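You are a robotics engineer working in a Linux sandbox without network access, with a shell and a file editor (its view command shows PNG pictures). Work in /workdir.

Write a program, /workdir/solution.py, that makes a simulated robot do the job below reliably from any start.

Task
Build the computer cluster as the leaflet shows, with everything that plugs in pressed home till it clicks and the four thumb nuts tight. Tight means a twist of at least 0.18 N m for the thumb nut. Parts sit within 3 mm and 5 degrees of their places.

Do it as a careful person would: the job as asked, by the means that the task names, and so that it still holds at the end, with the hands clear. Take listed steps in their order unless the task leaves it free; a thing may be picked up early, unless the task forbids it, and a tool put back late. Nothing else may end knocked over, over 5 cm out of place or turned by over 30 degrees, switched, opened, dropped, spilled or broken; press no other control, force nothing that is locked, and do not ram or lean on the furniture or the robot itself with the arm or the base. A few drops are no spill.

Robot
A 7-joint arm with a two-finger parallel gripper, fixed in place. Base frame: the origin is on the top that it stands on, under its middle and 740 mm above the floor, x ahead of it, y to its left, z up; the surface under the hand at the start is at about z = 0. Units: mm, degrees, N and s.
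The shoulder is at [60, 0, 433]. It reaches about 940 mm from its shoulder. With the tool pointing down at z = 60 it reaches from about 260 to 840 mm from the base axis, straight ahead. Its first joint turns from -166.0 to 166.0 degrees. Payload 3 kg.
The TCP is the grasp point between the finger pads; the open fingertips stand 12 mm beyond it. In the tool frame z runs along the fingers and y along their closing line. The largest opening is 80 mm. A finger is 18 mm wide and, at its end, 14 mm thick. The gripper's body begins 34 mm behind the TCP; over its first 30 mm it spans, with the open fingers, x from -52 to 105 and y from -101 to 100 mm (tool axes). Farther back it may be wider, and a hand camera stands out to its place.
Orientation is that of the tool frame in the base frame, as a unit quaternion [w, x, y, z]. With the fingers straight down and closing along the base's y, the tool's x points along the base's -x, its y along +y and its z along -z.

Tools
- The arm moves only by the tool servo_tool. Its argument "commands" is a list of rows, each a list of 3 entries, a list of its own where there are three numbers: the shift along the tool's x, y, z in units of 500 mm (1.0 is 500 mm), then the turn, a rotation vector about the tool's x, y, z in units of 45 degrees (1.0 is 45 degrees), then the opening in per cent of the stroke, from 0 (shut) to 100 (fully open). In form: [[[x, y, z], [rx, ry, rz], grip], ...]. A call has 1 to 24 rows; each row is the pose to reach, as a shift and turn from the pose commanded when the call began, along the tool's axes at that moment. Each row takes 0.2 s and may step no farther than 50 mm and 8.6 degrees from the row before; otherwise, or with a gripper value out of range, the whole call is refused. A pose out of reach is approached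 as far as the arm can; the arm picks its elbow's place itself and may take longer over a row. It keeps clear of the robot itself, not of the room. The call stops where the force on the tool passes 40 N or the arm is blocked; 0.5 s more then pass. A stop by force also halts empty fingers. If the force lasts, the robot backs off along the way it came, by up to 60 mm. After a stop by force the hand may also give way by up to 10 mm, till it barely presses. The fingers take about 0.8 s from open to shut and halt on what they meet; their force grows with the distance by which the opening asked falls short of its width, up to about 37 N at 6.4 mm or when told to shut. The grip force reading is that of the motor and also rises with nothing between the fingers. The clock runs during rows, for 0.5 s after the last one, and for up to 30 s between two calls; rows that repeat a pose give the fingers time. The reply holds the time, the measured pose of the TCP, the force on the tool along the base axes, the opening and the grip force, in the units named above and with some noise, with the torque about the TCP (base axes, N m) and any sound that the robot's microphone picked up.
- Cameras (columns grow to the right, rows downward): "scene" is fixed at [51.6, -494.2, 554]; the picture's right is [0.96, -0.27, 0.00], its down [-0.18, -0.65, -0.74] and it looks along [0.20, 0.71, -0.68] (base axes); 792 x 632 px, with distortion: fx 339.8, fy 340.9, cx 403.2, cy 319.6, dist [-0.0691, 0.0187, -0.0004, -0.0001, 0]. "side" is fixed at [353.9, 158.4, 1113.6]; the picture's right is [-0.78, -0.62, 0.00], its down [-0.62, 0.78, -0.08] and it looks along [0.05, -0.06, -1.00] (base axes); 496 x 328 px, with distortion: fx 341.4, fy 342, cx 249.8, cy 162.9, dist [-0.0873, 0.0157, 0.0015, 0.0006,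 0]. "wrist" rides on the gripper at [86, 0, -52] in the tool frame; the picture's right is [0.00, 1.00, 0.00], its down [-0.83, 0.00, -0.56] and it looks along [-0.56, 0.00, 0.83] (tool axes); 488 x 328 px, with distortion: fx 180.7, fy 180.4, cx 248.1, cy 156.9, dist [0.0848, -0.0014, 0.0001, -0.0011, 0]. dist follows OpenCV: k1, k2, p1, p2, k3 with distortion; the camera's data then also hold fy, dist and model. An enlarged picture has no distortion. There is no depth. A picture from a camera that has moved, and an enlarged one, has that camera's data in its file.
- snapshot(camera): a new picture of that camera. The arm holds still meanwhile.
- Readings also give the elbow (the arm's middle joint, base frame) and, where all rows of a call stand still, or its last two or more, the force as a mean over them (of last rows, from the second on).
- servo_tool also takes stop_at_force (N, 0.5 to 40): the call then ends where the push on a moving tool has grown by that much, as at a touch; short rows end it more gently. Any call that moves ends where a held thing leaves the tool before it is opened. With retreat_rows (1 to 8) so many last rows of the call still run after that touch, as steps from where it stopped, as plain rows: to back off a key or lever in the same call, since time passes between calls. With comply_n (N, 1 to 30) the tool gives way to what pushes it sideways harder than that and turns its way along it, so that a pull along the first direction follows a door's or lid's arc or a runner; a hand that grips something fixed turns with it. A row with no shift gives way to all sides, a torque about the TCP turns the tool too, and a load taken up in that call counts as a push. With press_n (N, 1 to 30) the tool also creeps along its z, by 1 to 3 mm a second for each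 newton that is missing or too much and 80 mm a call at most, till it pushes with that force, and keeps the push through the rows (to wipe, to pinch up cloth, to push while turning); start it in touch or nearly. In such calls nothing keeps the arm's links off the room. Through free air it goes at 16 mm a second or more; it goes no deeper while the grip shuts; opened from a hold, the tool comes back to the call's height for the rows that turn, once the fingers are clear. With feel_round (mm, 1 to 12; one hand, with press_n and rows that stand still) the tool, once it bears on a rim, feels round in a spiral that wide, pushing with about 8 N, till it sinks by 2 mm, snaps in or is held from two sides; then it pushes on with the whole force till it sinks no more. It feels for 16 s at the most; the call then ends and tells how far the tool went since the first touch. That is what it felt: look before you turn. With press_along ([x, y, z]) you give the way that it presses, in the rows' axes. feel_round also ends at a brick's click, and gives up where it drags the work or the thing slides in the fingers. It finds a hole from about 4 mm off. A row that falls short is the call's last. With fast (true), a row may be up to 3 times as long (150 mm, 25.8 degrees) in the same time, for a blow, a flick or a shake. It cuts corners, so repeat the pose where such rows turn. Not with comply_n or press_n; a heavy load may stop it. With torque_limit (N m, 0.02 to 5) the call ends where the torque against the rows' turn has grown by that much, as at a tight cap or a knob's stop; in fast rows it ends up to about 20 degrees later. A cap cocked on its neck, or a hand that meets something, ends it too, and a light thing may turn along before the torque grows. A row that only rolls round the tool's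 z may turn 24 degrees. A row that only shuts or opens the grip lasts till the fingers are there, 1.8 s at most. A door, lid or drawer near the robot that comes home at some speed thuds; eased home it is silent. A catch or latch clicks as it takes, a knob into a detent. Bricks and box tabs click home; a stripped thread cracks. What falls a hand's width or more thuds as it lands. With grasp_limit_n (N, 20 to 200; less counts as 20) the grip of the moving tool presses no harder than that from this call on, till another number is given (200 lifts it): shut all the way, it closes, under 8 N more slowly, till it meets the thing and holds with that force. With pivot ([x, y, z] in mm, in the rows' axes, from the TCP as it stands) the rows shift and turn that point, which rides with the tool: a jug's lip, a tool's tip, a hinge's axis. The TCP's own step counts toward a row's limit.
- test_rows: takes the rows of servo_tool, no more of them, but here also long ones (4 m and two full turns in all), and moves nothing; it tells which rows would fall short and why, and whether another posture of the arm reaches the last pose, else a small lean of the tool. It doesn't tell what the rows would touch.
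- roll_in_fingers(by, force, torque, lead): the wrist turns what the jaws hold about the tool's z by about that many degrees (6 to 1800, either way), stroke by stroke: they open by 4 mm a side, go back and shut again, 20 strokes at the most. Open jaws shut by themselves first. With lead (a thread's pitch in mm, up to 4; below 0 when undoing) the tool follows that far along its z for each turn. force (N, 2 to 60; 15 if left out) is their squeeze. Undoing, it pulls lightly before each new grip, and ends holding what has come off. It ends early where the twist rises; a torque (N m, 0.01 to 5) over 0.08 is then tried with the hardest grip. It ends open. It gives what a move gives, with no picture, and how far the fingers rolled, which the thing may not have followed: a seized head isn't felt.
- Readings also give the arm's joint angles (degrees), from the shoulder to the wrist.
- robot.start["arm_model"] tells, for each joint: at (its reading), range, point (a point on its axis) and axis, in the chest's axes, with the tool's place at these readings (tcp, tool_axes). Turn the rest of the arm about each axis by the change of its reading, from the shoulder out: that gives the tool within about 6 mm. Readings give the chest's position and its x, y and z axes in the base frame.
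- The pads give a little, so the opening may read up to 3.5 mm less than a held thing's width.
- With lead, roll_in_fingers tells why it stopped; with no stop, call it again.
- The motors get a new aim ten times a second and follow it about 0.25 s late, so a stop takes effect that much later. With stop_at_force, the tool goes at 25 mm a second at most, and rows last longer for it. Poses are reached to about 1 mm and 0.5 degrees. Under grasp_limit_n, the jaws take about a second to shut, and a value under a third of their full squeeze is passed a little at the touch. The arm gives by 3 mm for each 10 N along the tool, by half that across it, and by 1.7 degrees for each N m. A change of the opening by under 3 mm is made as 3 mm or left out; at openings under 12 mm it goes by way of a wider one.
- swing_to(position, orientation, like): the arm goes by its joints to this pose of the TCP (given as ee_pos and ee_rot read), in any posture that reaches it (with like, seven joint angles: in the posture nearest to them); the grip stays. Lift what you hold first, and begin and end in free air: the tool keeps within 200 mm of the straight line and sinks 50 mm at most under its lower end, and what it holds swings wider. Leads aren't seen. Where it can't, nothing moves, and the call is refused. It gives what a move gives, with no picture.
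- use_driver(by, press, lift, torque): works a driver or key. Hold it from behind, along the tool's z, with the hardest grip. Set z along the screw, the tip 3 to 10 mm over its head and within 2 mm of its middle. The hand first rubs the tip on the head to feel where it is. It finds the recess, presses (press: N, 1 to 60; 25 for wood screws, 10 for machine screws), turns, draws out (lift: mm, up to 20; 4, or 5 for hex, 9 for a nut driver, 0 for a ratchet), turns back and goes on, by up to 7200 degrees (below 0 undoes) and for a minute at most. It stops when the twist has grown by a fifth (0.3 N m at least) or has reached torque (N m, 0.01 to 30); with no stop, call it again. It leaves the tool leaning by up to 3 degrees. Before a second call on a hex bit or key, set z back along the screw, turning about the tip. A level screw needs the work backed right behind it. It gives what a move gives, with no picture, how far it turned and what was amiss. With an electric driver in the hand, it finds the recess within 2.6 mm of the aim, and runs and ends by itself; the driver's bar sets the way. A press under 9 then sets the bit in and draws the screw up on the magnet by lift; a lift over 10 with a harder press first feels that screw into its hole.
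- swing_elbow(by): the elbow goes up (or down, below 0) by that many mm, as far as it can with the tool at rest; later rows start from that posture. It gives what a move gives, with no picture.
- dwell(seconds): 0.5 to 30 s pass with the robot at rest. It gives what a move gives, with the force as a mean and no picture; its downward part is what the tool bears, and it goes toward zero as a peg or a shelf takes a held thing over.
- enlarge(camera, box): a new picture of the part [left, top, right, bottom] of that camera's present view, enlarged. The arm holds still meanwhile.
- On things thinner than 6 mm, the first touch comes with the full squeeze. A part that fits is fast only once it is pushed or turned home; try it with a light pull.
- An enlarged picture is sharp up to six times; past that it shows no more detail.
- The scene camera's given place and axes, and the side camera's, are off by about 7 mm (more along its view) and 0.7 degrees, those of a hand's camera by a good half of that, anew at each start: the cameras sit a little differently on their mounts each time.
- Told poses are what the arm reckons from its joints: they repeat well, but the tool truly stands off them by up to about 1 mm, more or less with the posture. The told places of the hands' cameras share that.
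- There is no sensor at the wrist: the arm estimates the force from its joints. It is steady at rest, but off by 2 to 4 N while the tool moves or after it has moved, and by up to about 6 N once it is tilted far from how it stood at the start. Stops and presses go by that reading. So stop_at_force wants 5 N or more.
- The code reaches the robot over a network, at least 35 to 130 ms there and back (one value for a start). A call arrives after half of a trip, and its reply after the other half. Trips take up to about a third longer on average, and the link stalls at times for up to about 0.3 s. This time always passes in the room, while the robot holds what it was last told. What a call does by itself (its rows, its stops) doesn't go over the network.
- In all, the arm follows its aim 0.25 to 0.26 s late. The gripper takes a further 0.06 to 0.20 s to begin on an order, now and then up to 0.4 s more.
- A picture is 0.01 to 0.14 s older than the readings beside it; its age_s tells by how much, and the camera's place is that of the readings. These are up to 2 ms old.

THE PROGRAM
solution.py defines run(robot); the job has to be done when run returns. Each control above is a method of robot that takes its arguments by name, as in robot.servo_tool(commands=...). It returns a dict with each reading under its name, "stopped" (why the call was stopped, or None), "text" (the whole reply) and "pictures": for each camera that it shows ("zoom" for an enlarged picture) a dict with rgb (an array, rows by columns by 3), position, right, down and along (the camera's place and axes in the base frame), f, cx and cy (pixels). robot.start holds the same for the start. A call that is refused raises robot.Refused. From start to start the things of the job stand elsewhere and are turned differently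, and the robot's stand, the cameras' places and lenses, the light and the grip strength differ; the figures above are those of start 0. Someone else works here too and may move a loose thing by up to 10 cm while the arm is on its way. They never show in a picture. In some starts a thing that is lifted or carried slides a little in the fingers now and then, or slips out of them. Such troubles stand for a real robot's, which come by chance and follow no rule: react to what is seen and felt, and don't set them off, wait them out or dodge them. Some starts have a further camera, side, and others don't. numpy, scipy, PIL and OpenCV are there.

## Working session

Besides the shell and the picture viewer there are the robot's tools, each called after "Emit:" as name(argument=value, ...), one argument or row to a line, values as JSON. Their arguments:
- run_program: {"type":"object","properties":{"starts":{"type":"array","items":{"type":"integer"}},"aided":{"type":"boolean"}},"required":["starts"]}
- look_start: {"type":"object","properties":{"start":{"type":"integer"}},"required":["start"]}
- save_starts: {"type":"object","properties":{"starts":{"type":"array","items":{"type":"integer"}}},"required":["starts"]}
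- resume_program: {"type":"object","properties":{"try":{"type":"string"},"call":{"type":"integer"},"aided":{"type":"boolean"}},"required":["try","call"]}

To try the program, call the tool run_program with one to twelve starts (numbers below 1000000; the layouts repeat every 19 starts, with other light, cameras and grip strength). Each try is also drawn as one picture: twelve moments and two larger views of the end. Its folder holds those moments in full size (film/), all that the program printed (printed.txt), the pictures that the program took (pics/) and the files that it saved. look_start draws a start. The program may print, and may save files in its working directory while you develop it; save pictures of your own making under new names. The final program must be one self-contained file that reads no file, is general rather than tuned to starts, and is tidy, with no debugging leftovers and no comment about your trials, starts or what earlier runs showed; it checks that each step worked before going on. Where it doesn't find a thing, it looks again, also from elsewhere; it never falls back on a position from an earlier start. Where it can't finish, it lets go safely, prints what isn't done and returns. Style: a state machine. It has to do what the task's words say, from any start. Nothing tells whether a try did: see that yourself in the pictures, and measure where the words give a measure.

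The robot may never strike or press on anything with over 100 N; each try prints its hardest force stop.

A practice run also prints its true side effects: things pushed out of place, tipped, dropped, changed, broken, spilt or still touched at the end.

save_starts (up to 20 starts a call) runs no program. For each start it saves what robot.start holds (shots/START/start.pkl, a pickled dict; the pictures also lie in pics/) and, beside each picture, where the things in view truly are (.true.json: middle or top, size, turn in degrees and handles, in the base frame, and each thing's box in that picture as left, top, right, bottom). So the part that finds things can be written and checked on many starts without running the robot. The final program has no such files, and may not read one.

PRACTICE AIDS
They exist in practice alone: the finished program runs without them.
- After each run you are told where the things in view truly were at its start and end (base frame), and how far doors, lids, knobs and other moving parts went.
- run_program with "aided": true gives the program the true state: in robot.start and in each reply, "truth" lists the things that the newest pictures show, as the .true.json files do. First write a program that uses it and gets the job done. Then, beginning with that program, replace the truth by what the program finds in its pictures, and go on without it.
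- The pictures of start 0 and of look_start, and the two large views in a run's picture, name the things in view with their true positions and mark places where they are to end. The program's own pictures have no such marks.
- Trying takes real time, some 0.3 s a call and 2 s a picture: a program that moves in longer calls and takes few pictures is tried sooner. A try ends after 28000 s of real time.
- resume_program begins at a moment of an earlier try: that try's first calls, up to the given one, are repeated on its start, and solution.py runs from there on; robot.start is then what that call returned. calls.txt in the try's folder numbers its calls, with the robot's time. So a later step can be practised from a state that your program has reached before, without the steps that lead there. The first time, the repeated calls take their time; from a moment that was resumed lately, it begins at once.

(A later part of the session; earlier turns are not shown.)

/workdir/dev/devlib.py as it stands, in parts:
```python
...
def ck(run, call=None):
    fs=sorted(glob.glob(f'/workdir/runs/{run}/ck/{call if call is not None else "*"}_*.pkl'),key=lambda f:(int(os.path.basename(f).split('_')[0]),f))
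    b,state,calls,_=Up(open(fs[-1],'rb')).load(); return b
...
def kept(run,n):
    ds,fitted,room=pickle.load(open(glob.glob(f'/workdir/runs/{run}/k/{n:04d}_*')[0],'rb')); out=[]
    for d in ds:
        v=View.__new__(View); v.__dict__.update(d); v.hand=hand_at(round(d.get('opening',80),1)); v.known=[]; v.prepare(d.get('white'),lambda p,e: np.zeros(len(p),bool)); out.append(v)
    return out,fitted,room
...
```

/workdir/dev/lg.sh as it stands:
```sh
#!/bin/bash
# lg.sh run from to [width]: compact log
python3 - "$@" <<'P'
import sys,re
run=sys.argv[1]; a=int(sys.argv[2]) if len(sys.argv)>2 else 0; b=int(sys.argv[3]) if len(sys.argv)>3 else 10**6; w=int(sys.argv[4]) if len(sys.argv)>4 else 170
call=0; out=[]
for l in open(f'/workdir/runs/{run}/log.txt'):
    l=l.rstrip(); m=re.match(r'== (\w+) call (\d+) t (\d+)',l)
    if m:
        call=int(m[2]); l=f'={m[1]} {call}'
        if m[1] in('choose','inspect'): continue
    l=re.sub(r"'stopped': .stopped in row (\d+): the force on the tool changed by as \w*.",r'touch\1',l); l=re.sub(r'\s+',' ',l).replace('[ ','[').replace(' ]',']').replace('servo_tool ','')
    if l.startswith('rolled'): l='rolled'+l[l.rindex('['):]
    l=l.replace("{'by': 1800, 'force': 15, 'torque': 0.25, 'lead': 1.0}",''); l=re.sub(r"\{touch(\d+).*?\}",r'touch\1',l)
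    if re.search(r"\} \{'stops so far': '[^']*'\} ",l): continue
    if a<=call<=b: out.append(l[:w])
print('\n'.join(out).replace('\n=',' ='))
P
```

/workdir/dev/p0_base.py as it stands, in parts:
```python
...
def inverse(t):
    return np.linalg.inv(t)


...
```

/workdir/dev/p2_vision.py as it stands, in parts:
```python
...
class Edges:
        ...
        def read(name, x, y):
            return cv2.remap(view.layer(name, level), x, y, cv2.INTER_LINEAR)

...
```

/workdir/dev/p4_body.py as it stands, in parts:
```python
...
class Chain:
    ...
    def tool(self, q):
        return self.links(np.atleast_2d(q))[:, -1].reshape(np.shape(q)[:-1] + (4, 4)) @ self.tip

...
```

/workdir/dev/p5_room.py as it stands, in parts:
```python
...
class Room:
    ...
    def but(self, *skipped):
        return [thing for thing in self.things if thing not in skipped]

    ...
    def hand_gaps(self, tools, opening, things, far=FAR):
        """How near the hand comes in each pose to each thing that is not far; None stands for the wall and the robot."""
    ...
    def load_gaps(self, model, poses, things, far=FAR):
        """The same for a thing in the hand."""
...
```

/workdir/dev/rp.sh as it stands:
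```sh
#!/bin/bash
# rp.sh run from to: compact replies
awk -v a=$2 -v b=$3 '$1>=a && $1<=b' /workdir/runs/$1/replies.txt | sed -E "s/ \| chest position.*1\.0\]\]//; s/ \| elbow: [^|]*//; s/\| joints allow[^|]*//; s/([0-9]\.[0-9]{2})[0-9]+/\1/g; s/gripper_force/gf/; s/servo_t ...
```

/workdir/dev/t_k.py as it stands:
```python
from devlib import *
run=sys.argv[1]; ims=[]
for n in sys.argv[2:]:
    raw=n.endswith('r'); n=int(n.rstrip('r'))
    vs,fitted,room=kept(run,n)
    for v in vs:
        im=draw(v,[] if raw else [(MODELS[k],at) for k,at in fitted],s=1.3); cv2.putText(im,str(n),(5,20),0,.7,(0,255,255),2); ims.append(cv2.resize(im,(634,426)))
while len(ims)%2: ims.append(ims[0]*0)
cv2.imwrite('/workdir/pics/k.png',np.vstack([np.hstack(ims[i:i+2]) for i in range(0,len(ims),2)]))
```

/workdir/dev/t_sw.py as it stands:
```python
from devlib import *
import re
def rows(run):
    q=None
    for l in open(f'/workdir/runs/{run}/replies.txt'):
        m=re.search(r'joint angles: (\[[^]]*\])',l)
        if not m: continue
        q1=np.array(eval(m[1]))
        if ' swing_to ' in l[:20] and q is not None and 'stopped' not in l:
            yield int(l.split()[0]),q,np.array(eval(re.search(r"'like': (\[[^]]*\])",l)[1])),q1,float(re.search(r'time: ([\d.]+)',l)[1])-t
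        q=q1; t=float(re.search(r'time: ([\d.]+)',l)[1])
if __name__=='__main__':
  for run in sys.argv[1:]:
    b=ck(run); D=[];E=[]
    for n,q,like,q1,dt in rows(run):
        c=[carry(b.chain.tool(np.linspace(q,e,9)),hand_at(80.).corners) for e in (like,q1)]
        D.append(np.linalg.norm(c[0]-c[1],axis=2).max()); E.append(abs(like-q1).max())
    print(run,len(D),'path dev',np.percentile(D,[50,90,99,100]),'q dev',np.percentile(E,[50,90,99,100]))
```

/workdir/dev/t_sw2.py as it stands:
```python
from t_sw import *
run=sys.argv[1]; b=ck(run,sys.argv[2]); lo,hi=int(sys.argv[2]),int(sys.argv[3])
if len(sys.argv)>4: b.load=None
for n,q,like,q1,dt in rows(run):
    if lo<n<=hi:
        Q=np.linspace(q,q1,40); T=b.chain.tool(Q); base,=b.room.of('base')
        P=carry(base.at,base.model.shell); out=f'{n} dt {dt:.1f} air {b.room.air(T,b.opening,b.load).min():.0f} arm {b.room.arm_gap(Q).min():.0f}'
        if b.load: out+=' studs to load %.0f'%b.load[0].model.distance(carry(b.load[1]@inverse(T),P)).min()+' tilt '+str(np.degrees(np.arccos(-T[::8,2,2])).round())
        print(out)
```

```bash
cd /workdir/dev; ls /workdir/runs/021_start11/ck | sort -n | awk -F_ '$1>=266 && $1<=320' | tr '\n' ' '; python3 t_sw2.py 021_start11 293 304; python3 t_sw2.py 021_start11 316 319; ./rp.sh 021_start11 268 270 300; ./rp.sh 021_start11 293 297 300; python3 - <<'P'
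from t_sw import *
b=ck('021_start11',268)
for n,q,like,q1,dt in rows('021_start11'):
    if n==269:
        T=b.chain.tool(np.linspace(q,q1,12)); th=b.room.but(b.load[0])
        print({(k.kind if k else k):v.round() for k,v in b.room.hand_gaps(T,b.opening,th).items()})
        print({(k.kind if k else k):v.round() for k,v in b.room.load_gaps(b.load[0].model,T@inverse(b.load[1]),th).items()})
P
```

```text
268_319.40_0023.pkl 270_324.80_0023.pkl 282_334.60_0027.pkl 289_357.60_0028.pkl 293_362.40_0029.pkl 304_376.20_0030.pkl 316_391.00_0032.pkl 319_395.50_0032.pkl 294 dt 2.7 air -6 arm 62
295 dt 1.9 air -5 arm 79
296 dt 1.8 air 30 arm 137
299 dt 2.7 air 30 arm 155
302 dt 2.2 air 30 arm 86
317 dt 2.5 air -0 arm 92 studs to load -0 tilt [0. 1. 2. 2. 2.]
318 dt 1.1 air -2 arm 92 studs to load -6 tilt [1. 1. 0. 0. 0.]
319 dt 0.9 air 16 arm 106 studs to load 24 tilt [1. 1. 1. 1. 1.]
268 enlarge {'camera': 'wrist', 'box': [178, 158, 313, 249]}  3.66 times; it has an f, cx and cy of its own
269 swing_to {'like': [22.87, 45.90, 24.89, 119.49, 98.40, 31.41, -15.17]}  time: 323.5 ee_pos: [377.9, 465.9, 84.6] force: [10.4, 6.5, 1.3] torque: [-0.3, 0.31, 0.83] grip_width: 43.0 gf: 39.2 q: [23.4, 45.7, 24.6, 118.9, 95.4, 31.2, -12.4]| stops so far: 1, the hardest at 40 N
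270 swing_to {'like': [16.71, 50.84, 27.66, 114.26, 116.73, 37.38, 6.32]}  time: 324.8 ee_pos: [428.7, 484.4, 92.5] force: [0.9, 0.6, -2.0] torque: [0.04, -0.08, 0.01] grip_width: 43.0 gf: 39.2 q: [16.5, 50.9, 27.8, 114.3, 116.4, 37.5, 6.3]| stops so far: 1, the hardest at 40 N
293 enlarge {'camera': 'wrist', 'box': [211, 192, 300, 252]}  5.53 times; it has an f, cx and cy of its own
294 swing_to {'like': [25.53, 42.27, 19.93, 120.42, 92.10, 35.79, -21.83]}  time: 365.1 ee_pos: [388.9, 452.8, 97.4] force: [1.2, 0.6, -0.6] torque: [-0.01, 0.08, 0.19] grip_width: 48.0 gf: 0.0 q: [25.0, 42.4, 20.5, 120.5, 91.6, 35.2, -22.1]| stops so far: 1, the hardest at 40 N
295 swing_to {'like': [36.62, 25.69, 8.09, 131.40, 49.62, 42.00, -59.29]}  time: 367.0 ee_pos: [352.0, 383.9, 151.7] force: [-0.4, -0.3, 0.1] torque: [-0.03, -0.08, -0.07] grip_width: 48.0 gf: 0.0 q: [37.8, 25.6, 7.1, 131.5, 50.1, 42.1, -59.7]| stops so far: 1, the hardest at 40 N
296 swing_to {'like': [47.71, 9.11, -3.74, 142.37, 7.14, 48.21, -96.74]}  time: 368.8 ee_pos: [341.8, 285.5, 210.3] force: [-2.5, -1.8, 2.0] torque: [0.13, -0.13, -0.09] grip_width: 48.0 gf: 0.0 q: [45.6, 8.9, -1.7, 142.6, 6.7, 47.9, -96.4]| stops so far: 1, the hardest at 40 N
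297 {} [0. 0. 0.] time: 369.7 ee_pos: [341.7, 285.6, 210.1] force: [-2.4, -1.8, 2.1] mean force: [-2.47, -1.77, 2.05] torque: [0.13, -0.12, -0.09] grip_width: 48.0 gf: 0.1 q: [45.7, 9.0, -1.7, 142.5, 6.7, 47.9, -96.2]| stops so far: 1, the hardest at 40 N
{None: array([30., 30., 30., 30., 30., 30., 30., 30., 30., 30., 30., 30.]), 'leaflet': array([30., 30., 30., 30., 30., 30., 30., 30., 30., 30., 30., 30.]), 'board': array([30., 30., 30., 30., 30., 30., 30., 30., 30., 30., 21., 27.]), 'base': array([ 30.,  30.,  30.,  30.,  30.,  30.,  30.,  30.,  22.,   3.,  -5., -11.]), 'card tray': array([30., 30., 21., 14., 12., 11., 10., 11., 19., 17., 22., 30.]), 'yellow': array([30., 30., 30., 30., 30., 30., 30., 30., 30., 30., 30., 30.]), 'blue': array([30., 30., 30., 30., 30., 30., 30., 30., 30., 30., 30., 30.]), 'drive': array([30., 30., 30., 30., 30., 30., 30., 30., 30., 30., 30., 30.]), 'spacer': array([30., 30., 30., 30., 30., 30., 30., 24.,  7., 26., 30., 30.])}
{None: array([30., 30., 30., 30., 30., 30., 30., 30., 30., 30., 30., 30.]), 'card tray': array([30., 29., 21., 14., 10.,  7.,  9., 11., 12., 19., 28., 30.]), 'drive': array([30., 30., 30., 30., 30., 30., 30., 30., 30., 30., 30., 30.])}
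```

```bash
cd /workdir/runs; for s in 9 1 12; do echo start $s; for k in "glance board" "glance base" "glance card tray" "glance power tray" "close in site board"; do echo "$k: $(grep -o "$k [0-9.]*" 021_start$s/log.txt | awk '{print $NF}' | head -40 | tr '\n' ' ')"; done; done; cd ../dev; ./lg.sh 021_start9 130 1500 150 | grep "PICK\|FAULT\|SLID\|heard\|felt\|hunt" | cut -c1-140 | head -60
```

```text
start 9
glance board: 0.83 0.56 0.58 0.54 0.6 0.67 0.57 0.62 0.58 0.69 0.57 0.64 0.74 0.72 0.68 0.73 
glance base: 0.65 0.66 
glance card tray: 0.77 0.79 0.79 0.79 0.78 0.85 0.77 0.63 0.6 0.74 0.75 
glance power tray: 
close in site board: 0.82 
start 1
glance board: 0.85 0.58 0.62 0.69 0.75 
glance base: 0.69 0.68 
glance card tray: 0.85 0.74 0.36 0.39 0.38 0.44 0.4 0.39 
glance power tray: 
close in site board: 0.81 
start 12
glance board: 0.85 0.64 0.65 0.57 0.58 0.61 0.69 0.68 0.79 0.29 0.32 0.28 0.34 0.28 0.27 
glance base: 0.72 0.71 
glance card tray: 0.83 0.81 0.82 0.83 0.87 0.78 0.8 0.76 0.85 0.87 0.81 0.87 0.87 0.81 0.78 0.82 0.84 0.83 0.76 0.84 0.8 0.8 0.8 0.77 0.75 0.8 0.78 0.86 0.75 
glance power tray: 
close in site board: 0.82 
PICK drive 4.0 w29 tcp[12 0 36] -> table 20° [272. 250. 5.] 20° [37. 517. 5.]
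PICK drive 3.3 w29 tcp[12 0 1] -> table -4° [143. 362. 5.] 0° [42. 387. 5.]
PICK board 3.2 w13 tcp[8 4 16] -> goal 0° [224. 362. -0.] 0° [283. 51. 15.]
PICK blue 6.1 w44 tcp[19 0 30] -> holder -35° [440. 157. 4.] 55° [429. 398. 16.]
[24] load blue [0.54 0.7 4.92] [-2.47 0.16 3.46 -0.01 -1.36 0.09] 43.1 SLID =replan 289
felt 0]] | stopped in row 4: it sank and bears again, or is held from two sides; the commanded pose is now the measured one
PICK blue 2.6 w16 tcp[4 -4 28] -> goal 2° [429. 398. 14.] -0° [306. 44. 27.]
[36] load blue [0.41 0.47 3.33] [1.28 0.25 -0.48 -0.12 -3.41 -0.43] 14.6 SLID =replan 349
 ! 368 {'press_n': 30, 'press_along': [-0.07179636815174614, 0.0010186844341148235, 0.9974187905800872]} {'heard': 'snap'} [-4.6, 0.8, 23.6]
PICK red 6.5 w44 tcp[17 0 34] -> holder 45° [513. 297. 4.] -45° [429. 398. 16.]
PICK red 1.1 w16 tcp[4 0 28] -> goal 1° [429. 398. 14.] -0° [306. 123. 27.]
 ! 451 {'press_n': 26, 'press_along': [0.0006876473023210543, -0.0054550292619593935, 0.9999848847842352]} {'heard': 'snap'} [1.3, 0.7, 27.6
PICK yellow 6.3 w44 tcp[17 0 29] -> holder -25° [519. 465. 3.] 65° [429. 254. 16.]
[61] load yellow [0.47 0.56 3.73] [0.32 -0.03 -2.59 -0.18 -4.93 0.1] 43.1 SLID =replan 486 =put_down 486
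PICK yellow 1.6 w16 tcp[4 -4 35] -> goal -1° [429. 254. 14.] 0° [305. 83. 27.]
FAULT the fingers did not close on the yellow =recover 506 =search_near 507
hunt [('yellow', [431.0, 258.0, 35.0], 0.54)]
PICK purple 5.2 w44 tcp[17 0 22] -> holder -25° [426. 450. 4.] 65° [429. 398. 17.]
[68] load purple [0.44 0.51 5.14] [-0.35 0.01 -3.04 0.01 -6.17 0.06] 43.1 SLID =replan 568 =put_down 568
PICK purple 1.3 w16 tcp[4 0 32] -> goal -0° [430. 398. 13.] 0° [304. 3. 27.]
 ! 610 {'press_n': 26, 'press_along': [0.010525196166366562, 0.003540925714740695, 0.999938339144342]} {'heard': 'snap'} [-2.7, 2.7, 24.4]
PICK yellow 2.0 w16 tcp[4 10 35] -> goal 0° [431. 253. 14.] 0° [307. 83. 27.]
 ! 647 {'press_n': 26, 'press_along': [0.00804089201821847, 0.0037095377444190717, 0.9999607909239628]} {'heard': 'snap'} [-2.4, -3.0, 25.6]
PICK drive 6.2 w29 tcp[13 0 19] -> holder -30° [43. 387. 5.] 60° [365. 398. 16.]
[84] load drive [0.4 0.47 1.89] [1.11 -0.01 -2.76 0.06 -0.92 -0.08] 29.1 SLID =replan 668
PICK drive 1.7 w10 tcp[0 7 28] -> goal 5° [365. 395. 14.] 5° [249. 122. 27.]
 ! 733 {'press_n': 26, 'press_along': [-0.10341354626853759, -0.0046599726990983045, 0.9946275298334601]} {'heard': 'snap'} [-2.8, 1.8, 23.9
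PICK drive 5.6 w29 tcp[11 0 19] -> holder -30° [38. 518. 5.] 60° [365. 398. 16.]
FAULT the drive is not in the fingers =recover 752 =search_near 753
hunt [('drive', [65.0, 533.0, 25.0], 0.53), ('drive', [61.0, 514.0, 25.0], 0.36)]
hunt [('drive', [57.0, 668.0, 44.0], 0.37), ('drive', [93.0, 661.0, 62.0], 0.33)]
hunt [('drive', [350.0, 40.0, 30.0], 0.41), ('drive', [350.0, 65.0, 28.0], 0.4)]
PICK drive 7.4 w29 tcp[14 0 18] -> holder -25° [372. 197. 5.] 65° [365. 398. 16.]
felt 0]] | stopped in row 4: it sank and bears again, or is held from two sides; the commanded pose is now the measured one
[110] load drive [0.46 0.61 3.64] [-3.52 -0.12 2.11 -0.01 4.44 -0.11] 29.1 SLID
PICK drive 1.7 w10 tcp[0 0 32] -> goal -5° [361. 395. 14.] -5° [247. 84. 27.]
PICK drive 8.7 w29 tcp[12 0 15] -> table 0° [421. 95. 5.] 0° [210. 475. 5.]
PICK drive 7.1 w29 tcp[11 0 27] -> holder 50° [209. 475. 5.] -40° [361. 251. 16.]
PICK drive 2.2 w10 tcp[0 0 35] -> goal 1° [366. 251. 14.] 0° [248. 43. 28.]
felt 0.0, 1.0]] | heard: snap | stops so far: 1, the hardest at 40 N | stopped in row 4: it sank and bears again, or is held from two sides;
hunt [('drive', [355.0, 90.0, 20.0], 0.4), ('drive', [588.0, 262.0, 18.0], 0.33)]
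hunt [('drive', [355.0, 109.0, 37.0], 0.41), ('drive', [354.0, 24.0, 40.0], 0.37)]
hunt [('drive', [351.0, 45.0, 28.0], 0.39), ('drive', [355.0, 4.0, 20.0], 0.35)]
PICK spacer 1.2 w15 tcp[0 0 35] -> table -0° [444. -232. 4.] 0° [225. 475. 0.]
hunt [('drive', [355.0, 40.0, 21.0], 0.42), ('drive', [355.0, 89.0, 20.0], 0.4)]
```

```bash
cd /workdir/dev; ./lg.sh 021_start12 130 1330 150 | grep "PICK\|FAULT\|SLID\|felt\|REPLAN" | cut -c1-125 | sed 's/felt.*/felt/' | tail -42; echo; ./lg.sh 021_start1 130 700 150 | grep "PICK\|FAULT\|SLID\|felt\|REPLAN" | cut -c1-125 | sed 's/felt.*/felt/' | head -32
```

```text
PICK drive 7.2 w29 tcp[12 0 29] -> holder -28° [468. 254. 8.] 65° [340. 358. 16.]
[78] load drive [0.43 0.58 5.12] [-4.39 0.05 1.39 -0.39 -1.19 0.23] 29.1 SLID =replan 565
REPLAN drive 4.1 w29 tcp[13 0 34] -> holder 66° [351. 311. 16.] =bring 565 =align 566
felt
[83] load drive [0.62 0.7 2.14] [1.12 -0.04 -0.22 -0.26 1.12 0.16] 29.1 SLID
FAULT the drive did not go in =recover 582
REPLAN drive 4.1 w29 tcp[12 0 32] -> holder 65° [351. 311. 16.] =bring 584 =align 585
[85] load drive [0.55 0.61 1.41] [-1.85 -0.2 1.27 0.14 -2.11 -0.06] 29.1 SLID =replan 590
REPLAN drive 4.1 w29 tcp[13 0 35] -> holder 67° [340. 357. 16.] =bring 590 =align 591
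[90] load drive [0.57 0.71 2.52] [2.16 -0.1 -2.16 -0.04 2.15 -0.1] 29.1 SLID
FAULT the drive did not go in =recover 610
REPLAN drive 4.2 w29 tcp[12 0 32] -> holder 65° [351. 311. 16.] =bring 612 =align 613
[94] load drive [0.34 0.68 10.49] [-9.19 -0.07 4.87 -0.51 2.65 0.27] 29.1 SLID =replan 622
REPLAN drive 1.5 w29 tcp[14 -1 40] -> table -27° [160. 500. 5.] =bring 622
[95] load drive [0.71 0.79 2.1] [0.91 -0.06 -1.55 -0.3 6.74 0.07] 29.1 SLID =replan 626
REPLAN drive 1.5 w29 tcp[14 -1 39] -> table -34° [162. 492. 5.] =bring 626
PICK drive 7.0 w29 tcp[11 0 27] -> holder 50° [165. 496. 5.] -40° [362. 264. 16.]
PICK drive 1.9 w10 tcp[0 7 35] -> goal 0° [361. 265. 14.] -0° [248. 120. 28.]
FAULT the drive is not in the fingers =recover 692 =search_near 693
PICK drive 6.2 w29 tcp[13 0 19] -> holder -30° [281. 306. 5.] 60° [350. 311. 17.]
felt
FAULT the drive did not go in =recover 864
REPLAN drive 4.5 w29 tcp[11 0 22] -> holder 65° [340. 358. 16.] =bring 866 =align 869
PICK drive 1.5 w10 tcp[0 7 35] -> goal -0° [340. 358. 14.] -0° [248. 120. 28.]
FAULT the drive is not in the fingers =recover 908 =search_near 909
PICK drive 7.2 w29 tcp[11 0 27] -> holder 50° [248. 216. 5.] -40° [340. 358. 16.]
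PICK drive 1.9 w10 tcp[0 7 35] -> goal 1° [340. 358. 14.] -0° [248. 120. 28.]
FAULT the drive is not in the fingers =recover 991 =search_near 992
PICK drive 9.7 w29 tcp[14 0 22] -> table 0° [442. -36. 5.] 0° [160. 500. 5.]
PICK drive 7.1 w29 tcp[11 0 27] -> holder 50° [160. 500. 5.] -40° [362. 264. 17.]
PICK drive 1.9 w10 tcp[0 7 35] -> goal 1° [361. 264. 14.] -0° [248. 120. 28.]
felt
FAULT the drive did not go in =recover 1121
REPLAN drive 2.2 w10 tcp[-1 7 35] -> goal 1° [248. 120. 28.] =bring 1124 =align 1125
[159] load drive [0.35 0.56 7.49] [4.07 0.21 4.75 0.34 -5.75 0.04] 9.6 SLID =replan 1130
REPLAN drive 1.5 w10 tcp[0 3 39] -> goal 6° [248. 120. 28.] =bring 1130 =align 1131
[160] load drive [0.35 0.59 7.81] [5.76 0.38 5.09 -0.43 -5.36 -0.05] 9.6 SLID =replan 1136
REPLAN drive 3.9 w10 tcp[-1 -4 43] -> holder 11° [328. 404. 16.] =bring 1136 =align 1137
PICK drive 10.8 w29 tcp[11 0 3] -> table 60° [271. 386. 36.] -30° [162. 492. 5.]
PICK drive 7.0 w29 tcp[11 0 27] -> holder 50° [282. 187. 5.] -40° [328. 404. 16.]
PICK drive 2.5 w10 tcp[0 7 32] -> goal 5° [330. 404. 14.] 5° [248. 120. 28.]
PICK drive 6.5 w29 tcp[14 0 22] -> holder -25° [162. 492. 5.] 65° [340. 358. 17.]

PICK board 3.0 w13 tcp[8 4 16] -> goal 0° [124. 445. -0.] 0° [282. 150. 16.]
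PICK blue 11.1 w44 tcp[17 0 -7] -> table 10° [399. 89. 4.] 10° [60. 491. 4.]
PICK blue 6.5 w44 tcp[18 0 27] -> holder 50° [59. 491. 3.] -40° [428. 449. 16.]
PICK blue 1.2 w16 tcp[4 0 21] -> goal 1° [429. 450. 14.] -0° [304. 142. 28.]
PICK yellow 5.9 w44 tcp[18 0 29] -> holder -28° [369. 528. 5.] 65° [428. 402. 16.]
felt
[39] load yellow [0.53 0.67 1.3] [-0.19 -0.74 -0.08 0.07 2.94 -0.09] 43.2 SLID
PICK yellow 1.6 w16 tcp[4 0 32] -> goal -0° [423. 406. 14.] -0° [304. 182. 28.]
PICK purple 5.8 w44 tcp[17 0 29] -> holder -25° [479. 260. 4.] 65° [422. 405. 16.]
[50] load purple [0.53 0.59 2.42] [0.2 -0.72 -0.48 -0.11 0.47 -0.42] 43.3 SLID =replan 512
REPLAN purple 5.5 w44 tcp[17 0 28] -> holder 65° [422. 405. 16.] =bring 512 =align 516
[55] load purple [0.33 0.44 4.37] [-0.93 -0.23 -1.28 -0.03 -4.07 -0.2] 43.3 SLID
PICK purple 1.5 w16 tcp[4 -4 32] -> goal -0° [422. 405. 14.] -0° [303. 102. 28.]
FAULT the purple is not in the fingers =recover 549 =search_near 550
PICK red 7.2 w44 tcp[16 0 18] -> table 0° [267. 325. 3.] 0° [60. 491. 4.]
PICK red 6.3 w44 tcp[17 0 27] -> holder 50° [60. 491. 4.] -40° [425. 502. 16.]
[65] load red [0.57 0.73 3.54] [0.66 -0.65 3.04 -0.05 0.28 -0.18] 43.4 SLID =replan 630
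REPLAN red 5.6 w44 tcp[18 -1 30] -> holder -41° [423. 454. 16.] =bring 630 =align 631
```

```bash
cd /workdir/dev; cat t_imp.py; cat p3_search.py | sed -n 1,178p
```

```text
from devlib import *
import re
for run in sys.argv[1:]:
    seqs=[]
    for l in open(f'/workdir/runs/{run}/log.txt'):
        if l.startswith('PICK'): seqs.append([l.split()[1]+' '+l.split()[3]])
        m=re.match(r'\[(\d+)\] load',l)
        if m: seqs[-1].append((int(m[1]),'SLID' in l))
    for name,*seq in seqs:
        if len(seq)<2: continue
        (v,),((k,at),),_=kept(run,seq[0][0]); M=MODELS[k]; t0=time.time(); imp=Imprint(M,at,v); g=inverse(v.tool)@at; out=f'{run[9:]} {name} [{seq[0][0]}]'; show=False
        for n,sl in seq[1:5]:
            (v,),_,_=kept(run,n); a=v.tool@g; b,imp.last,old=imp.find(a,v); gain=imp.last-old; d=twist(inverse(v.tool)@b@inverse(a)@v.tool)
            out+=f' | {n}{"S"*sl} {imp.last:.2f}+{gain:.2f} {d[[0,2,4]].round(1)}'; show|=gain>.1 or imp.last<.4
            STAT=globals().setdefault('ST',[]); STAT.append((imp.last,gain))
        if show: print(out,flush=True)
ST=np.array(ST); print(len(ST),np.percentile(ST,[5,25,50,75,95],axis=0).T,time.time()-t0)
# ----------------------------------------------------------------------------- finding things

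PLUGS = (*CARD_COLOURS, "drive", "power", "fuse")
UPRIGHT, ON_BACK = np.eye(4), turn(EY, -90)
RESTS = {**{kind: [ON_BACK, turn(EY, 90), turn(EX, 90), turn(EX, -90), turn(EX, 180), UPRIGHT] for kind in PLUGS},
         "spacer": [UPRIGHT, turn(EX, 90)], "nut": [UPRIGHT, turn(EX, 180), turn(EX, 90)], "leaflet": [turn(EX, 57)]}
FURNITURE = ("board", "leaflet", "deck", "base", "card tray", "power tray")
FIXTURES = ("stand", "leaflet", "base", "card tray", "power tray")
FAINT, FAIR, SURE = 0.3, 0.5, 0.62
DOUBT = 3.0  # mm by which a thing may be off till it is seen from near by


def rests_of(kind):
    return RESTS.get(kind, [UPRIGHT])


class Thing:
    """One thing on the table, where it is believed to be."""

    def __init__(self, kind, at, score=1.0):
        self.kind, self.model, self.at, self.score = kind, MODELS[kind], at, score
        self.site, self.doubt, self.moves, self.failed = None, DOUBT, 0, []

    @property
    def loose(self):
        """Whether it is a part that is not built in yet."""
        return self.kind not in FIXTURES and (self.site is None or self.site.use == "holder")

    @property
    def root(self):
        """The thing on the table that carries it."""
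        return self.site.host.root if self.site else self

    @property
    def middle(self):
        return carry(self.at, self.model.middle)

    @property
    def corners(self):
        return carry(self.at, self.model.corners)

    def distance(self, points):
        return self.model.distance(carry(inverse(self.at), points))


def grounded(places, things):
    """The places, each on the table or on the highest plate that lies there."""
    places = places * [1.0, 1.0, 0.0]
    for thing in things:
        if thing.kind in FURNITURE and thing.kind != "leaflet":
            plate = max(thing.model.solids, key=lambda solid: solid.half[0])
            on = (np.abs(carry(inverse(thing.at), places)) < plate.half)[:, :2].all(1)
            places[on, 2] = np.maximum(places[on, 2], thing.at[2, 3] + plate.hi[2])
    return places


def resting(model, axes, places):
    """Poses of a model, turned so, with its middle over these places and its lowest point at their height."""
    poses = np.tile(axes, (len(places), 1, 1))
    poses[:, :3, 3] = places - np.r_[carry(axes, model.middle)[:2], lowest(axes, model.shell)]
    return poses


def headings(kind, rest, grain):
    """The ways that a thing may be turned on the table, in steps that move its rim by about two grains."""
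    if kind in ("spacer", "nut") and abs(rest[2, 2]) > 0.9:
        return [rest]
    full = 180 if kind in ("base", "deck", "spacer") else 360
    return [turn(EZ, yaw) @ rest for yaw in spread(0, full, np.degrees(2 * grain / MODELS[kind].radius))]


def grain_of(kind):
    return float(np.clip(MODELS[kind].radius / 9, 2.2, 12))


def tried(kind, rests, places, views, grain, samples):
    """A pose for each rest, heading and place, and how well each explains the pictures."""
    model = MODELS[kind]
    poses = [resting(model, axes, places) for rest in rests for axes in headings(kind, rest, grain)]
    return np.array(poses), np.array([likeness(model, like, views, grain, samples) for like in poses])


def peaks(marks, scores, gap, count):
    """The best few of some points or poses, of which no two have all their marks within gap."""
    left, found = np.argsort(-scores)[:min(3000, (scores > 0).sum())], []
    while len(found) < count and len(left):
        found.append(left[0])
        left = left[np.linalg.norm(marks[left] - marks[left[0]], axis=-1).max(-1) > gap]
    return found


def sightings(kind, rests, places, views, count):
    """The places where something most like this kind of thing shows; places gives places at a step."""
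    grain = grain_of(kind)
    places = places(2.6 * grain)
    scores = np.max([likeness(MODELS[kind], resting(MODELS[kind], axes, places), views, 3 * grain, 8)
                     for rest in rests for axes in headings(kind, rest, 5 * grain)], axis=0)
    places = places[np.argsort(-scores)[:min(600, (scores > 0.2 * scores.max()).sum())]]
    places = (places[:, None] + 0.65 * grain * lattice([-1, 1], [-1, 1], [0])).reshape(-1, 3)
    if not len(places):
        return places
    scores = tried(kind, rests, places, views, 1.3 * grain, 30)[1].max(0)
    return places[peaks(places[:, None], scores, 0.6 * MODELS[kind].radius + 6, count)]


def oddness(kind, poses):
    """How unlikely poses are for a thing at rest: sunk into the table, high up, tilted or turned over."""
    foot = lowest(poses, MODELS[kind].shell[::3])
    leans = np.degrees(np.arccos((poses[:, 2, :3] @ np.array([rest[2, :3] for rest in rests_of(kind)]).T).clip(-1, 1)))
    return 0.02 * np.maximum(-foot - 1, 0) + 0.001 * (np.abs(foot) + leans.min(1) + leans[:, 0].clip(0, 70))


def judged(kind, at, views, others):
    """A thing at the pose near this one that fits the edges, with a score for how well it explains the pictures."""
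    model, near = MODELS[kind], [other for other in others if other.distance(carry(at, MODELS[kind].middle)) < 60]
    doubt = (30, 30, 0.3, 0.1, 0.1, 30) if kind in FIXTURES else (30, 30, 30, 8, 8, 30)
    covers = [other for other in near if other.kind not in FURNITURE or other.site]
    at, support = fit(model, at, views, doubt, 0.5 * grain_of(kind) + 1, covers, shift(*carry(at, model.middle)))
    sunk = max([0] + [-other.distance(carry(at, model.shell[::3])).min() - 2.5 for other in near])
    colour = likeness(model, at[None], views, 0.4 * grain_of(kind), 90)[0]
    return Thing(kind, at, np.sqrt(colour * support) - oddness(kind, at[None])[0] - 0.02 * sunk)


def recognise(kind, rests, place, views, others):
    """The thing of this kind, in or near one of these rests, that best explains what shows round a place."""
    model, grain, small = MODELS[kind], grain_of(kind), kind not in FURNITURE
    views = [view for view in views if view.shows(place, 1.2 * model.radius)]
    ground = grounded(place[None], others if small else [])
    places = ground + lattice(*[np.arange(-2, 3) * grain] * 2, [0, 7, 14, 21] if small else [0])
    scatter = (grain, grain, 4, 9, 9, 7) if small else (grain / 2, grain / 2, 0.01, 0.01, 0.01, 400 / model.radius)
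    poses, scores = tried(kind, rests, places, views, grain, 40)
    poses, scores, found = poses.reshape(-1, 4, 4), scores.ravel(), [Thing(kind, shift(*(place - model.middle)), 0.0)]
    for k in peaks(carry(poses, model.corners[::7]), scores, 3.5 * grain, 4):
        if scores[k] > max(0.8 * scores.max(), 0.1):
            at = polish(model, poses[k], views, scatter, 0.7 * grain, lambda trials: oddness(kind, trials))
            found.append(judged(kind, at, views, others))
    return best_of(found)


def levelled(thing):
    """The thing's pose, laid flat on the table if it nearly lies so."""
    up = max((rest[2, :3] for rest in rests_of(thing.kind)), key=lambda up: up @ thing.at[2, :3])
    lean = Rotation.align_vectors([EZ], [thing.at[:3, :3] @ up])[0]
    at = pose(axes=lean.as_matrix() @ thing.at[:3, :3])
    at = moved(at, thing.middle - carry(at, thing.model.middle))
    foot, slight = lowest(at, thing.model.corners), np.degrees(lean.magnitude()) < min(5, 100 / thing.model.radius)
    if thing.kind in FURNITURE:
        return at if slight else thing.at
    return moved(at, -foot / 2 * EZ) if slight and abs(foot + 0.3) < 0.9 else thing.at


def best_of(things):
    return max(things, key=lambda thing: thing.score)


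def reconsidered(thing, views, others):
    """The thing, or one of its kind in another rest where that explains the pictures better."""
    rests = rests_of(thing.kind)
    if thing.score > SURE or len(rests) == 1:
        return thing
    return best_of([thing, recognise(thing.kind, rests, thing.middle, views, others)])


def hunt(wanted, rests, places, views, others):
    """The likeliest things of some kinds that look alike; wanted tells how many of each, rests how many rests to try."""
    total, found = sum(wanted.values()), []
    sites = np.vstack([sightings(kind, rests_of(kind)[:rests], places, views, 2 * count + 1) for kind, count in wanted.items()])
    for k in peaks(sites[:, None], np.arange(len(sites), 0, -1), 12, len(sites)):
        if sum(thing.score > SURE for thing in found) < total:
            new = best_of([recognise(kind, rests_of(kind)[:rests], sites[k], views, others) for kind in wanted])
            twins = [thing for thing in found if np.linalg.norm(thing.middle - new.middle) < 0.6 * new.model.radius]
            found = [thing for thing in found if thing not in twins] + [best_of([new, *twins])]
    found = [reconsidered(thing, views, others) for thing in sorted(found, key=lambda thing: -thing.score)[:total + 1]]
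    found.sort(key=lambda thing: -thing.score)
    log('hunt', [(t.kind, t.middle.round().tolist(), round(float(t.score), 2)) for t in found])
    return [thing for kind, count in wanted.items() for thing in [t for t in found if t.kind == kind and t.score > FAINT][:count]]
```

```bash
cd /workdir/dev; python3 - <<'P'
import re
s=open('t_imp.py').read()
s=s.replace("    seqs=[]\n","    seqs=[]; seat=ck(run).seat\n    def kept2(run,n):\n        vs,f,r=kept(run,n); v=vs[0]; new=v.tool@seat; ch=new@inverse(v.told); v.camera=ch@v.camera; v.told=new; v.eye,v.axes=v.camera[:3,3],v.camera[:3,:3]\n        return vs,[(k,ch@a) for k,a in f],r\n")
s=s.replace("=kept(run,seq","=kept2(run,seq").replace("_,_=kept(run,n); a","_,_=kept2(run,n); a").replace("for name,*seq in seqs:","for name,*seq in seqs[:22]:").replace("gain>.1 or imp.last<.4","gain>.04 or imp.last<.4")
open('t_imp.py','w').write(s)
P
python3 t_imp.py 021_start9 021_start12 | cut -c1-230 > /tmp/a.txt & python3 t_imp.py 021_start1 021_start11 | cut -c1-230 > /tmp/b.txt; wait; cat /tmp/a.txt /tmp/b.txt
```

```text
9 blue w44 [23] | 24S 0.71+0.25 [-1.3  2.3 -1.2] | 25 0.73+0.19 [-1.3  2.  -2.4] | 27 0.74+0.23 [-1.3  2.  -2.8] | 29 0.74+0.21 [-1.3  2.  -2.4]
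9 drive w29 [105] | 106 0.84+0.00 [ 0. -0. -0.] | 108 0.83+0.00 [ 0.  0. -0.] | 110S 0.71+0.25 [-0.5  1.1  6.9]
12 drive w29 [112] | 113 0.64+0.07 [-0.1 -1.1 -4.4] | 115 0.74+0.00 [ 0. -0.  0.] | 117 0.73+0.00 [-0.1 -0.1 -0.4] | 118 0.60+-0.00 [-0.  -0.1 -0.3]
12 drive w10 [153] | 154 0.79+0.00 [-0.  0. -0.] | 156 0.79+0.00 [-0. -0.  0.] | 158 0.36+0.36 [ -1.5  -7.9 -17.2] | 159S 0.37+0.32 [ -4.6  -8.1 -11.9]
91 [[0.64 0.75 0.83 0.88 0.93]
 [0.   0.   0.   0.   0.22]] 3.0581672191619873
1 blue w44 [13] | 14 0.87+0.07 [ 0.8 -1.  -4.6]
1 yellow w44 [34] | 35 0.70+0.08 [-0.4  0.8  3.7] | 37 0.71+0.08 [-0.3  0.7  3.5] | 39S 0.67+0.07 [-0.4  0.7  3.3]
1 red w44 [64] | 65S 0.89+0.29 [0.6 3.4 0.1] | 66 0.87+0.26 [-0.3  4.6 -0.8] | 68 0.86+0.24 [ 0.3  4.6 -2.3] | 70 0.83+0.20 [ 0.1  4.6 -2.3]
11 red w44 [23] | 24 0.79+0.00 [-0.  0. -0.] | 26 0.75+0.00 [0. 0. 0.] | 28 0.68+0.04 [-0.3  0.2  2. ]
11 blue w16 [82] | 83 0.90+0.05 [-0.6  0.6  3.3] | 85 0.90+0.05 [-0.6  0.6  3.1] | 86 0.90+0.06 [-0.3  0.4  3.3] | 88 0.89+0.06 [-0.3  0.4  3.4]
71 [[0.71 0.81 0.85 0.9  0.94]
 [0.   0.   0.   0.   0.14]] 1.7459015846252441
```

```bash
cd /workdir/dev; grep -h "PICK\|load\|glance" /workdir/runs/021_start9/log.txt | sed -n 32,78p | cut -c1-70 | grep -v "glance card\|glance board" | tr '\n' ';' | cut -c1-2000; ls /workdir/runs/021_start9/k | grep close_ | head -40 | tr '\n' ' '
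```

```text
[37] load blue [0.46 0.48 0.15] [ 0.44 -0.25 -0.37 -0.08 -0.63 -0.05] ;[39] load blue [0.43 0.43 2.92] [-0.71  0.13  1.43  0.01  0.92 -0.28] ;PICK red 6.5 w44 tcp[17  0 34] -> holder 45° [513. 297.   4.] -45° [42;[42] glance red 0.76 [0.02 0.24 0.24] [ 0.24 -0.1  -0.07];[43] load red [0.78 0.79 0.13] [ 0.32  0.28 -1.02 -0.41  0.85  0.12] 4;[44] load red [0.74 0.74 0.06] [ 1.35  0.27  0.01 -0.3   0.46  0.22] 4;[46] load red [0.68 0.67 0.12] [ 1.08  0.41 -0.19 -0.25  0.81  0.19] 4;[48] load red [0.7  0.7  0.07] [ 0.68  0.33 -0.41 -0.32  1.22  0.25] 4;[49] glance red 0.71 [-0.29 -0.01 -0.12] [ 0.05 -0.65 -0.34];PICK red 1.1 w16 tcp[ 4  0 28] -> goal 1° [429. 398.  14.] -0° [306. 1;[50] glance red 0.63 [-0.36 -0.18 -0.19] [0.18 0.53 0.13];[51] load red [0.76 0.59 9.69] [-0.81  0.32  0.4   0.42 -0.48  0.54] 1;[52] load red [ 0.67  0.46 21.35] [-0.05  0.47 -0.7   0.35 -0.17  0.26;[54] load red [ 0.73  0.58 13.5 ] [-0.43  0.7  -0.08  0.61  0.67  0.29;PICK yellow 6.3 w44 tcp[17  0 29] -> holder -25° [519. 465.   3.] 65° ;[57] glance yellow 0.67 [0.2  0.03 0.2 ] [ 0.    0.16 -0.05];[58] load yellow [0.64 0.64 0.13] [ 0.68  0.3  -0.44 -0.21 -0.74  0.21;[59] load yellow [0.76 0.61 2.11] [ 0.2   0.06 -0.77 -0.3  -0.19  0.18;[61] load yellow [0.47 0.56 3.73] [ 0.32 -0.03 -2.59 -0.18 -4.93  0.1 ;PICK yellow 1.6 w16 tcp[ 4 -4 35] -> goal -1° [429. 254.  14.] 0° [305;[63] glance yellow 0.73 [ 0.65 -0.19 -0.2 ] [ 0.07 -0.05 -0.13];PICK purple 5.2 w44 tcp[17  0 22] -> holder -25° [426. 450.   4.] 65° ;[66] glance purple 0.66 [ 0.02  0.18 -0.08] [-0.14  0.18 -0.05];[67] load purple [0.63 0.63 0.11] [-0.27  0.63  0.22  0.14 -0.21  0.04;[68] load purple [0.44 0.51 5.14] [-0.35  0.01 -3.04  0.01 -6.17  0.06;PICK purple 1.3 w16 tcp[ 4  0 32] -> goal -0° [430. 398.  13.] 0° [304;[70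] glance purple 0.72 [ 1.34 -0.19 -0.03] [-0.   -0.05  0.1 ];[71] load purple [0.64 0.59 7.64] [-0.09  0.37 -0.03 -0.66  0.63  0.21;[72] load purple [ 0.55  0.54 11.08] [-0.62  0.11  0.03 -0.15  0.33  0;[74] loa
0001_close_board.pkl 0002_close_deck.pkl 0003_close_drive.pkl 0007_close_board.pkl 0008_close_drive.pkl 0012_close_board.pkl 0013_close_base.pkl 0020_close_blue.pkl 0021_close_card_tray.pkl 0031_close_board.pkl 0041_close_red.pkl 0056_close_yellow.pkl 0062_close_yellow.pkl 0064_close_yellow.pkl 0065_close_purple.pkl 0069_close_purple.pkl 0082_close_drive.pkl 0091_close_drive.pkl 0098_close_drive.pkl 0100_close_drive.pkl 0101_close_drive.pkl 0102_close_drive.pkl 0103_close_drive.pkl 0118_close_drive.pkl 0122_close_drive.pkl 0137_close_drive.pkl 0138_close_drive.pkl 0139_close_drive.pkl 0140_close_power_tray.pkl 0141_close_nut.pkl 0142_close_nut.pkl 0143_close_nut.pkl 0144_close_nut.pkl 0145_close_fuse.pkl 0146_close_power.pkl 0147_close_spacer.pkl 0148_close_spacer.pkl 0149_close_spacer.pkl 0150_close_spacer.pkl 0154_close_drive.pkl 
```

```bash
cd /workdir/dev; sed -i 's/im=draw(v,\[\] if raw else \[(MODELS\[k\],at) for k,at in fitted\],s=1.3)/im=draw(v,[] if raw else [(MODELS[k],at) for k,at in fitted],s=1.3,gain=float(os.environ.get("G",1)))/' t_k.py; G=1.5 python3 t_k.py 021_start9 49r 50 51 63 64r
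```

```text
(no output)
```

View /workdir/pics/k.png

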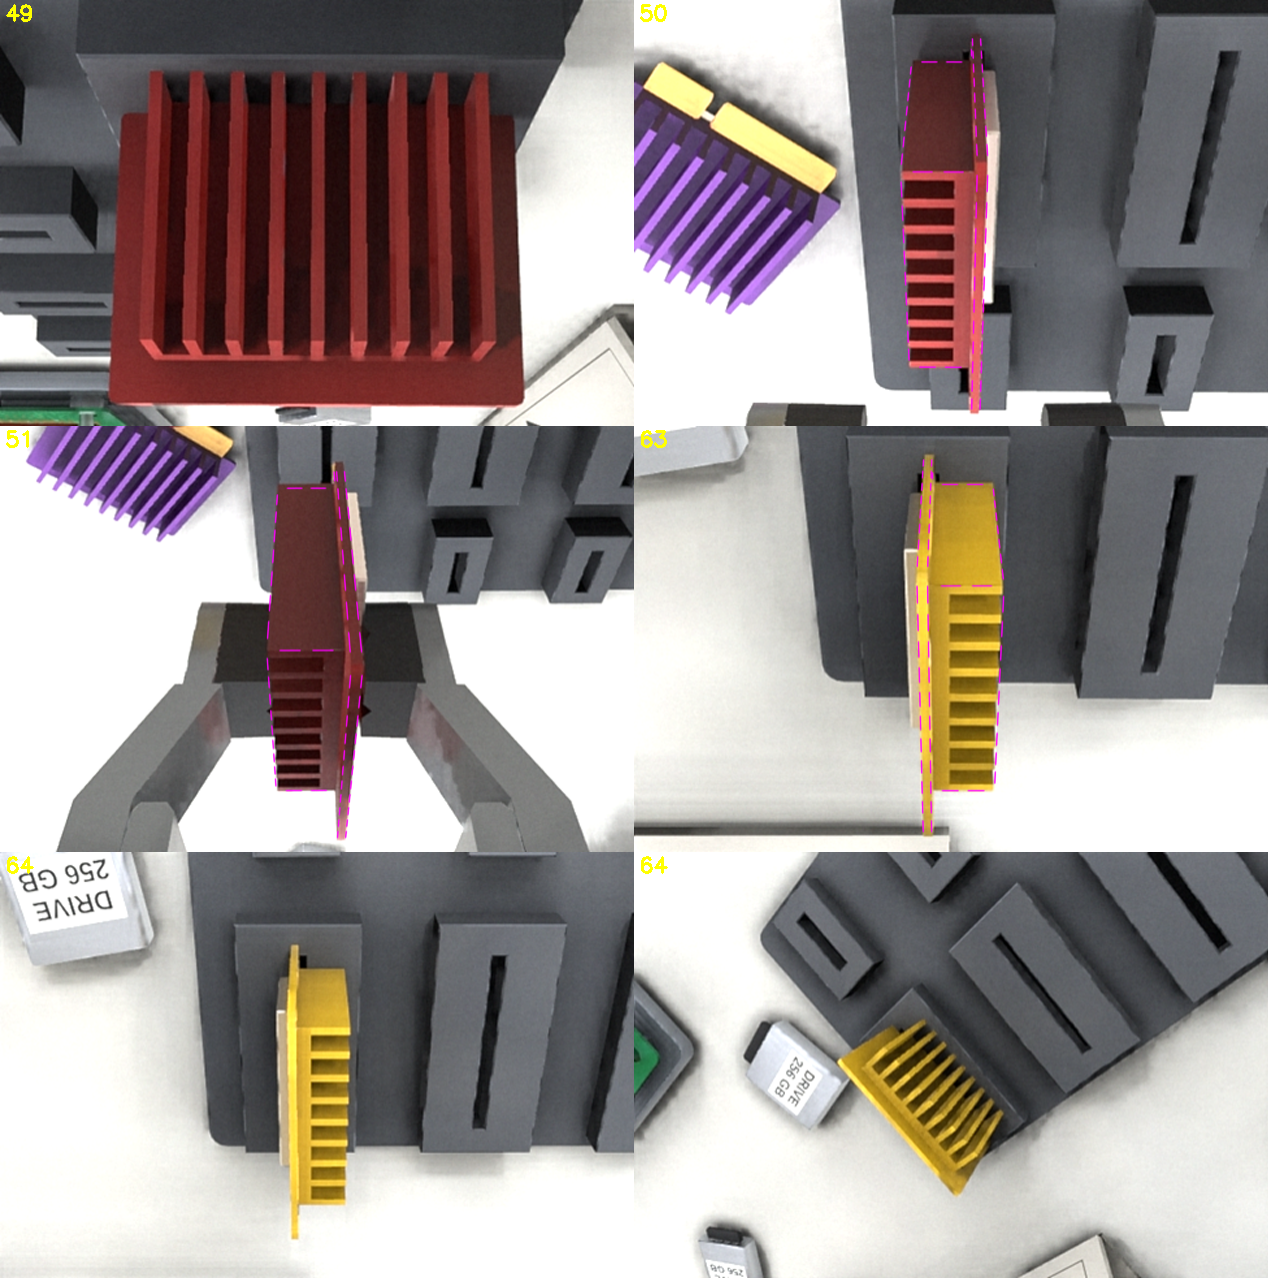

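```bash
cd /workdir/dev; ./lg.sh 021_start9 738 960 150 | head -24;  python3 t_k.py 021_start9 90 91
```

```text
=pick 742
PICK drive 5.6 w29 tcp[11 0 19] -> holder -30° [38. 518. 5.] 60° [365. 398. 16.]
[99] glance drive 0.71 [0.14 0.34 -0.] [-0.21 0.18 -0.06]
at grip [0. 0.3 0.79 0.05 0.09 -0.36]
 ! 752 {} {'stopped': 'stopped in row 5: the held thing left the tool; the commande'} [0.9, 0.5, -0.2]
FAULT the drive is not in the fingers =recover 752 =search_near 753
hunt [('drive', [65.0, 533.0, 25.0], 0.53), ('drive', [61.0, 514.0, 25.0], 0.36)]
[100] close drive [66.27 534.48 30.28] 0.45 moved [4.97 5.3] up [0.13 -0. 0.99 15.36] =search_near 782
hunt [('drive', [57.0, 668.0, 44.0], 0.37), ('drive', [93.0, 661.0, 62.0], 0.33)]
[101] close drive [44.1 669.85 38.33] 0.33 moved [16.22 178.48] up [0.03 0.13 0.99 23.41] =search_table 811
hunt [('drive', [350.0, 40.0, 30.0], 0.41), ('drive', [350.0, 65.0, 28.0], 0.4)]
[102] close drive [349.26 48.47 25.48] 0.5 moved [7.88 9.78] up [-0.02 0.13 0.99 10.56]
[103] close drive [386.42 199.57 5.09] 0.73 moved [0.72 0.62] up [1. 0.03 0.02 4.83] =pick 919
PICK drive 7.4 w29 tcp[14 0 18] -> holder -25° [372. 197. 5.] 65° [365. 398. 16.]
[104] glance drive 0.64 [0.5 -0.15 0.07] [0.57 0.21 -0.06]
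at grip [-0.11 -0.13 -0.05 0.16 0.1 -0.17]
[105] load drive [0.63 0.61 0.14] [0.54 0.16 -0.01 0.07 -0.31 0.06] 29.1 =bring 932 =align 936
[106] load drive [0.64 0.63 2.03] [-0.39 -0.19 0.11 -0.01 -0.13 -0.06] 29.1
[107] glance card tray 0.63 [-4.5 -3.21 -0.06] [0. 0.02 0.5]
[108] load drive [0.69 0.65 2.01] [-0.47 -0.24 0.04 -0.04 -0.23 -0.07] 29.1
[109] glance card tray 0.6 [0.38 0.32 0.25] [0.02 -0.02 -0.08] =insert 948
 ! 952 {'stop_at_force': 6} touch3 [1.6, -0.2, 0.0]
 standoff [0.5 0.08 4.18 -0.29 -0.13 0.39] [1.6, -0.2, 0.0]
 ! 953 {'press_n': 10, 'feel_round': 3, 'press_along': [-0.9086554691810554, -0.0017243801043880323, 0.4175431293179398]} {'stopped': 'stopped in row 
```

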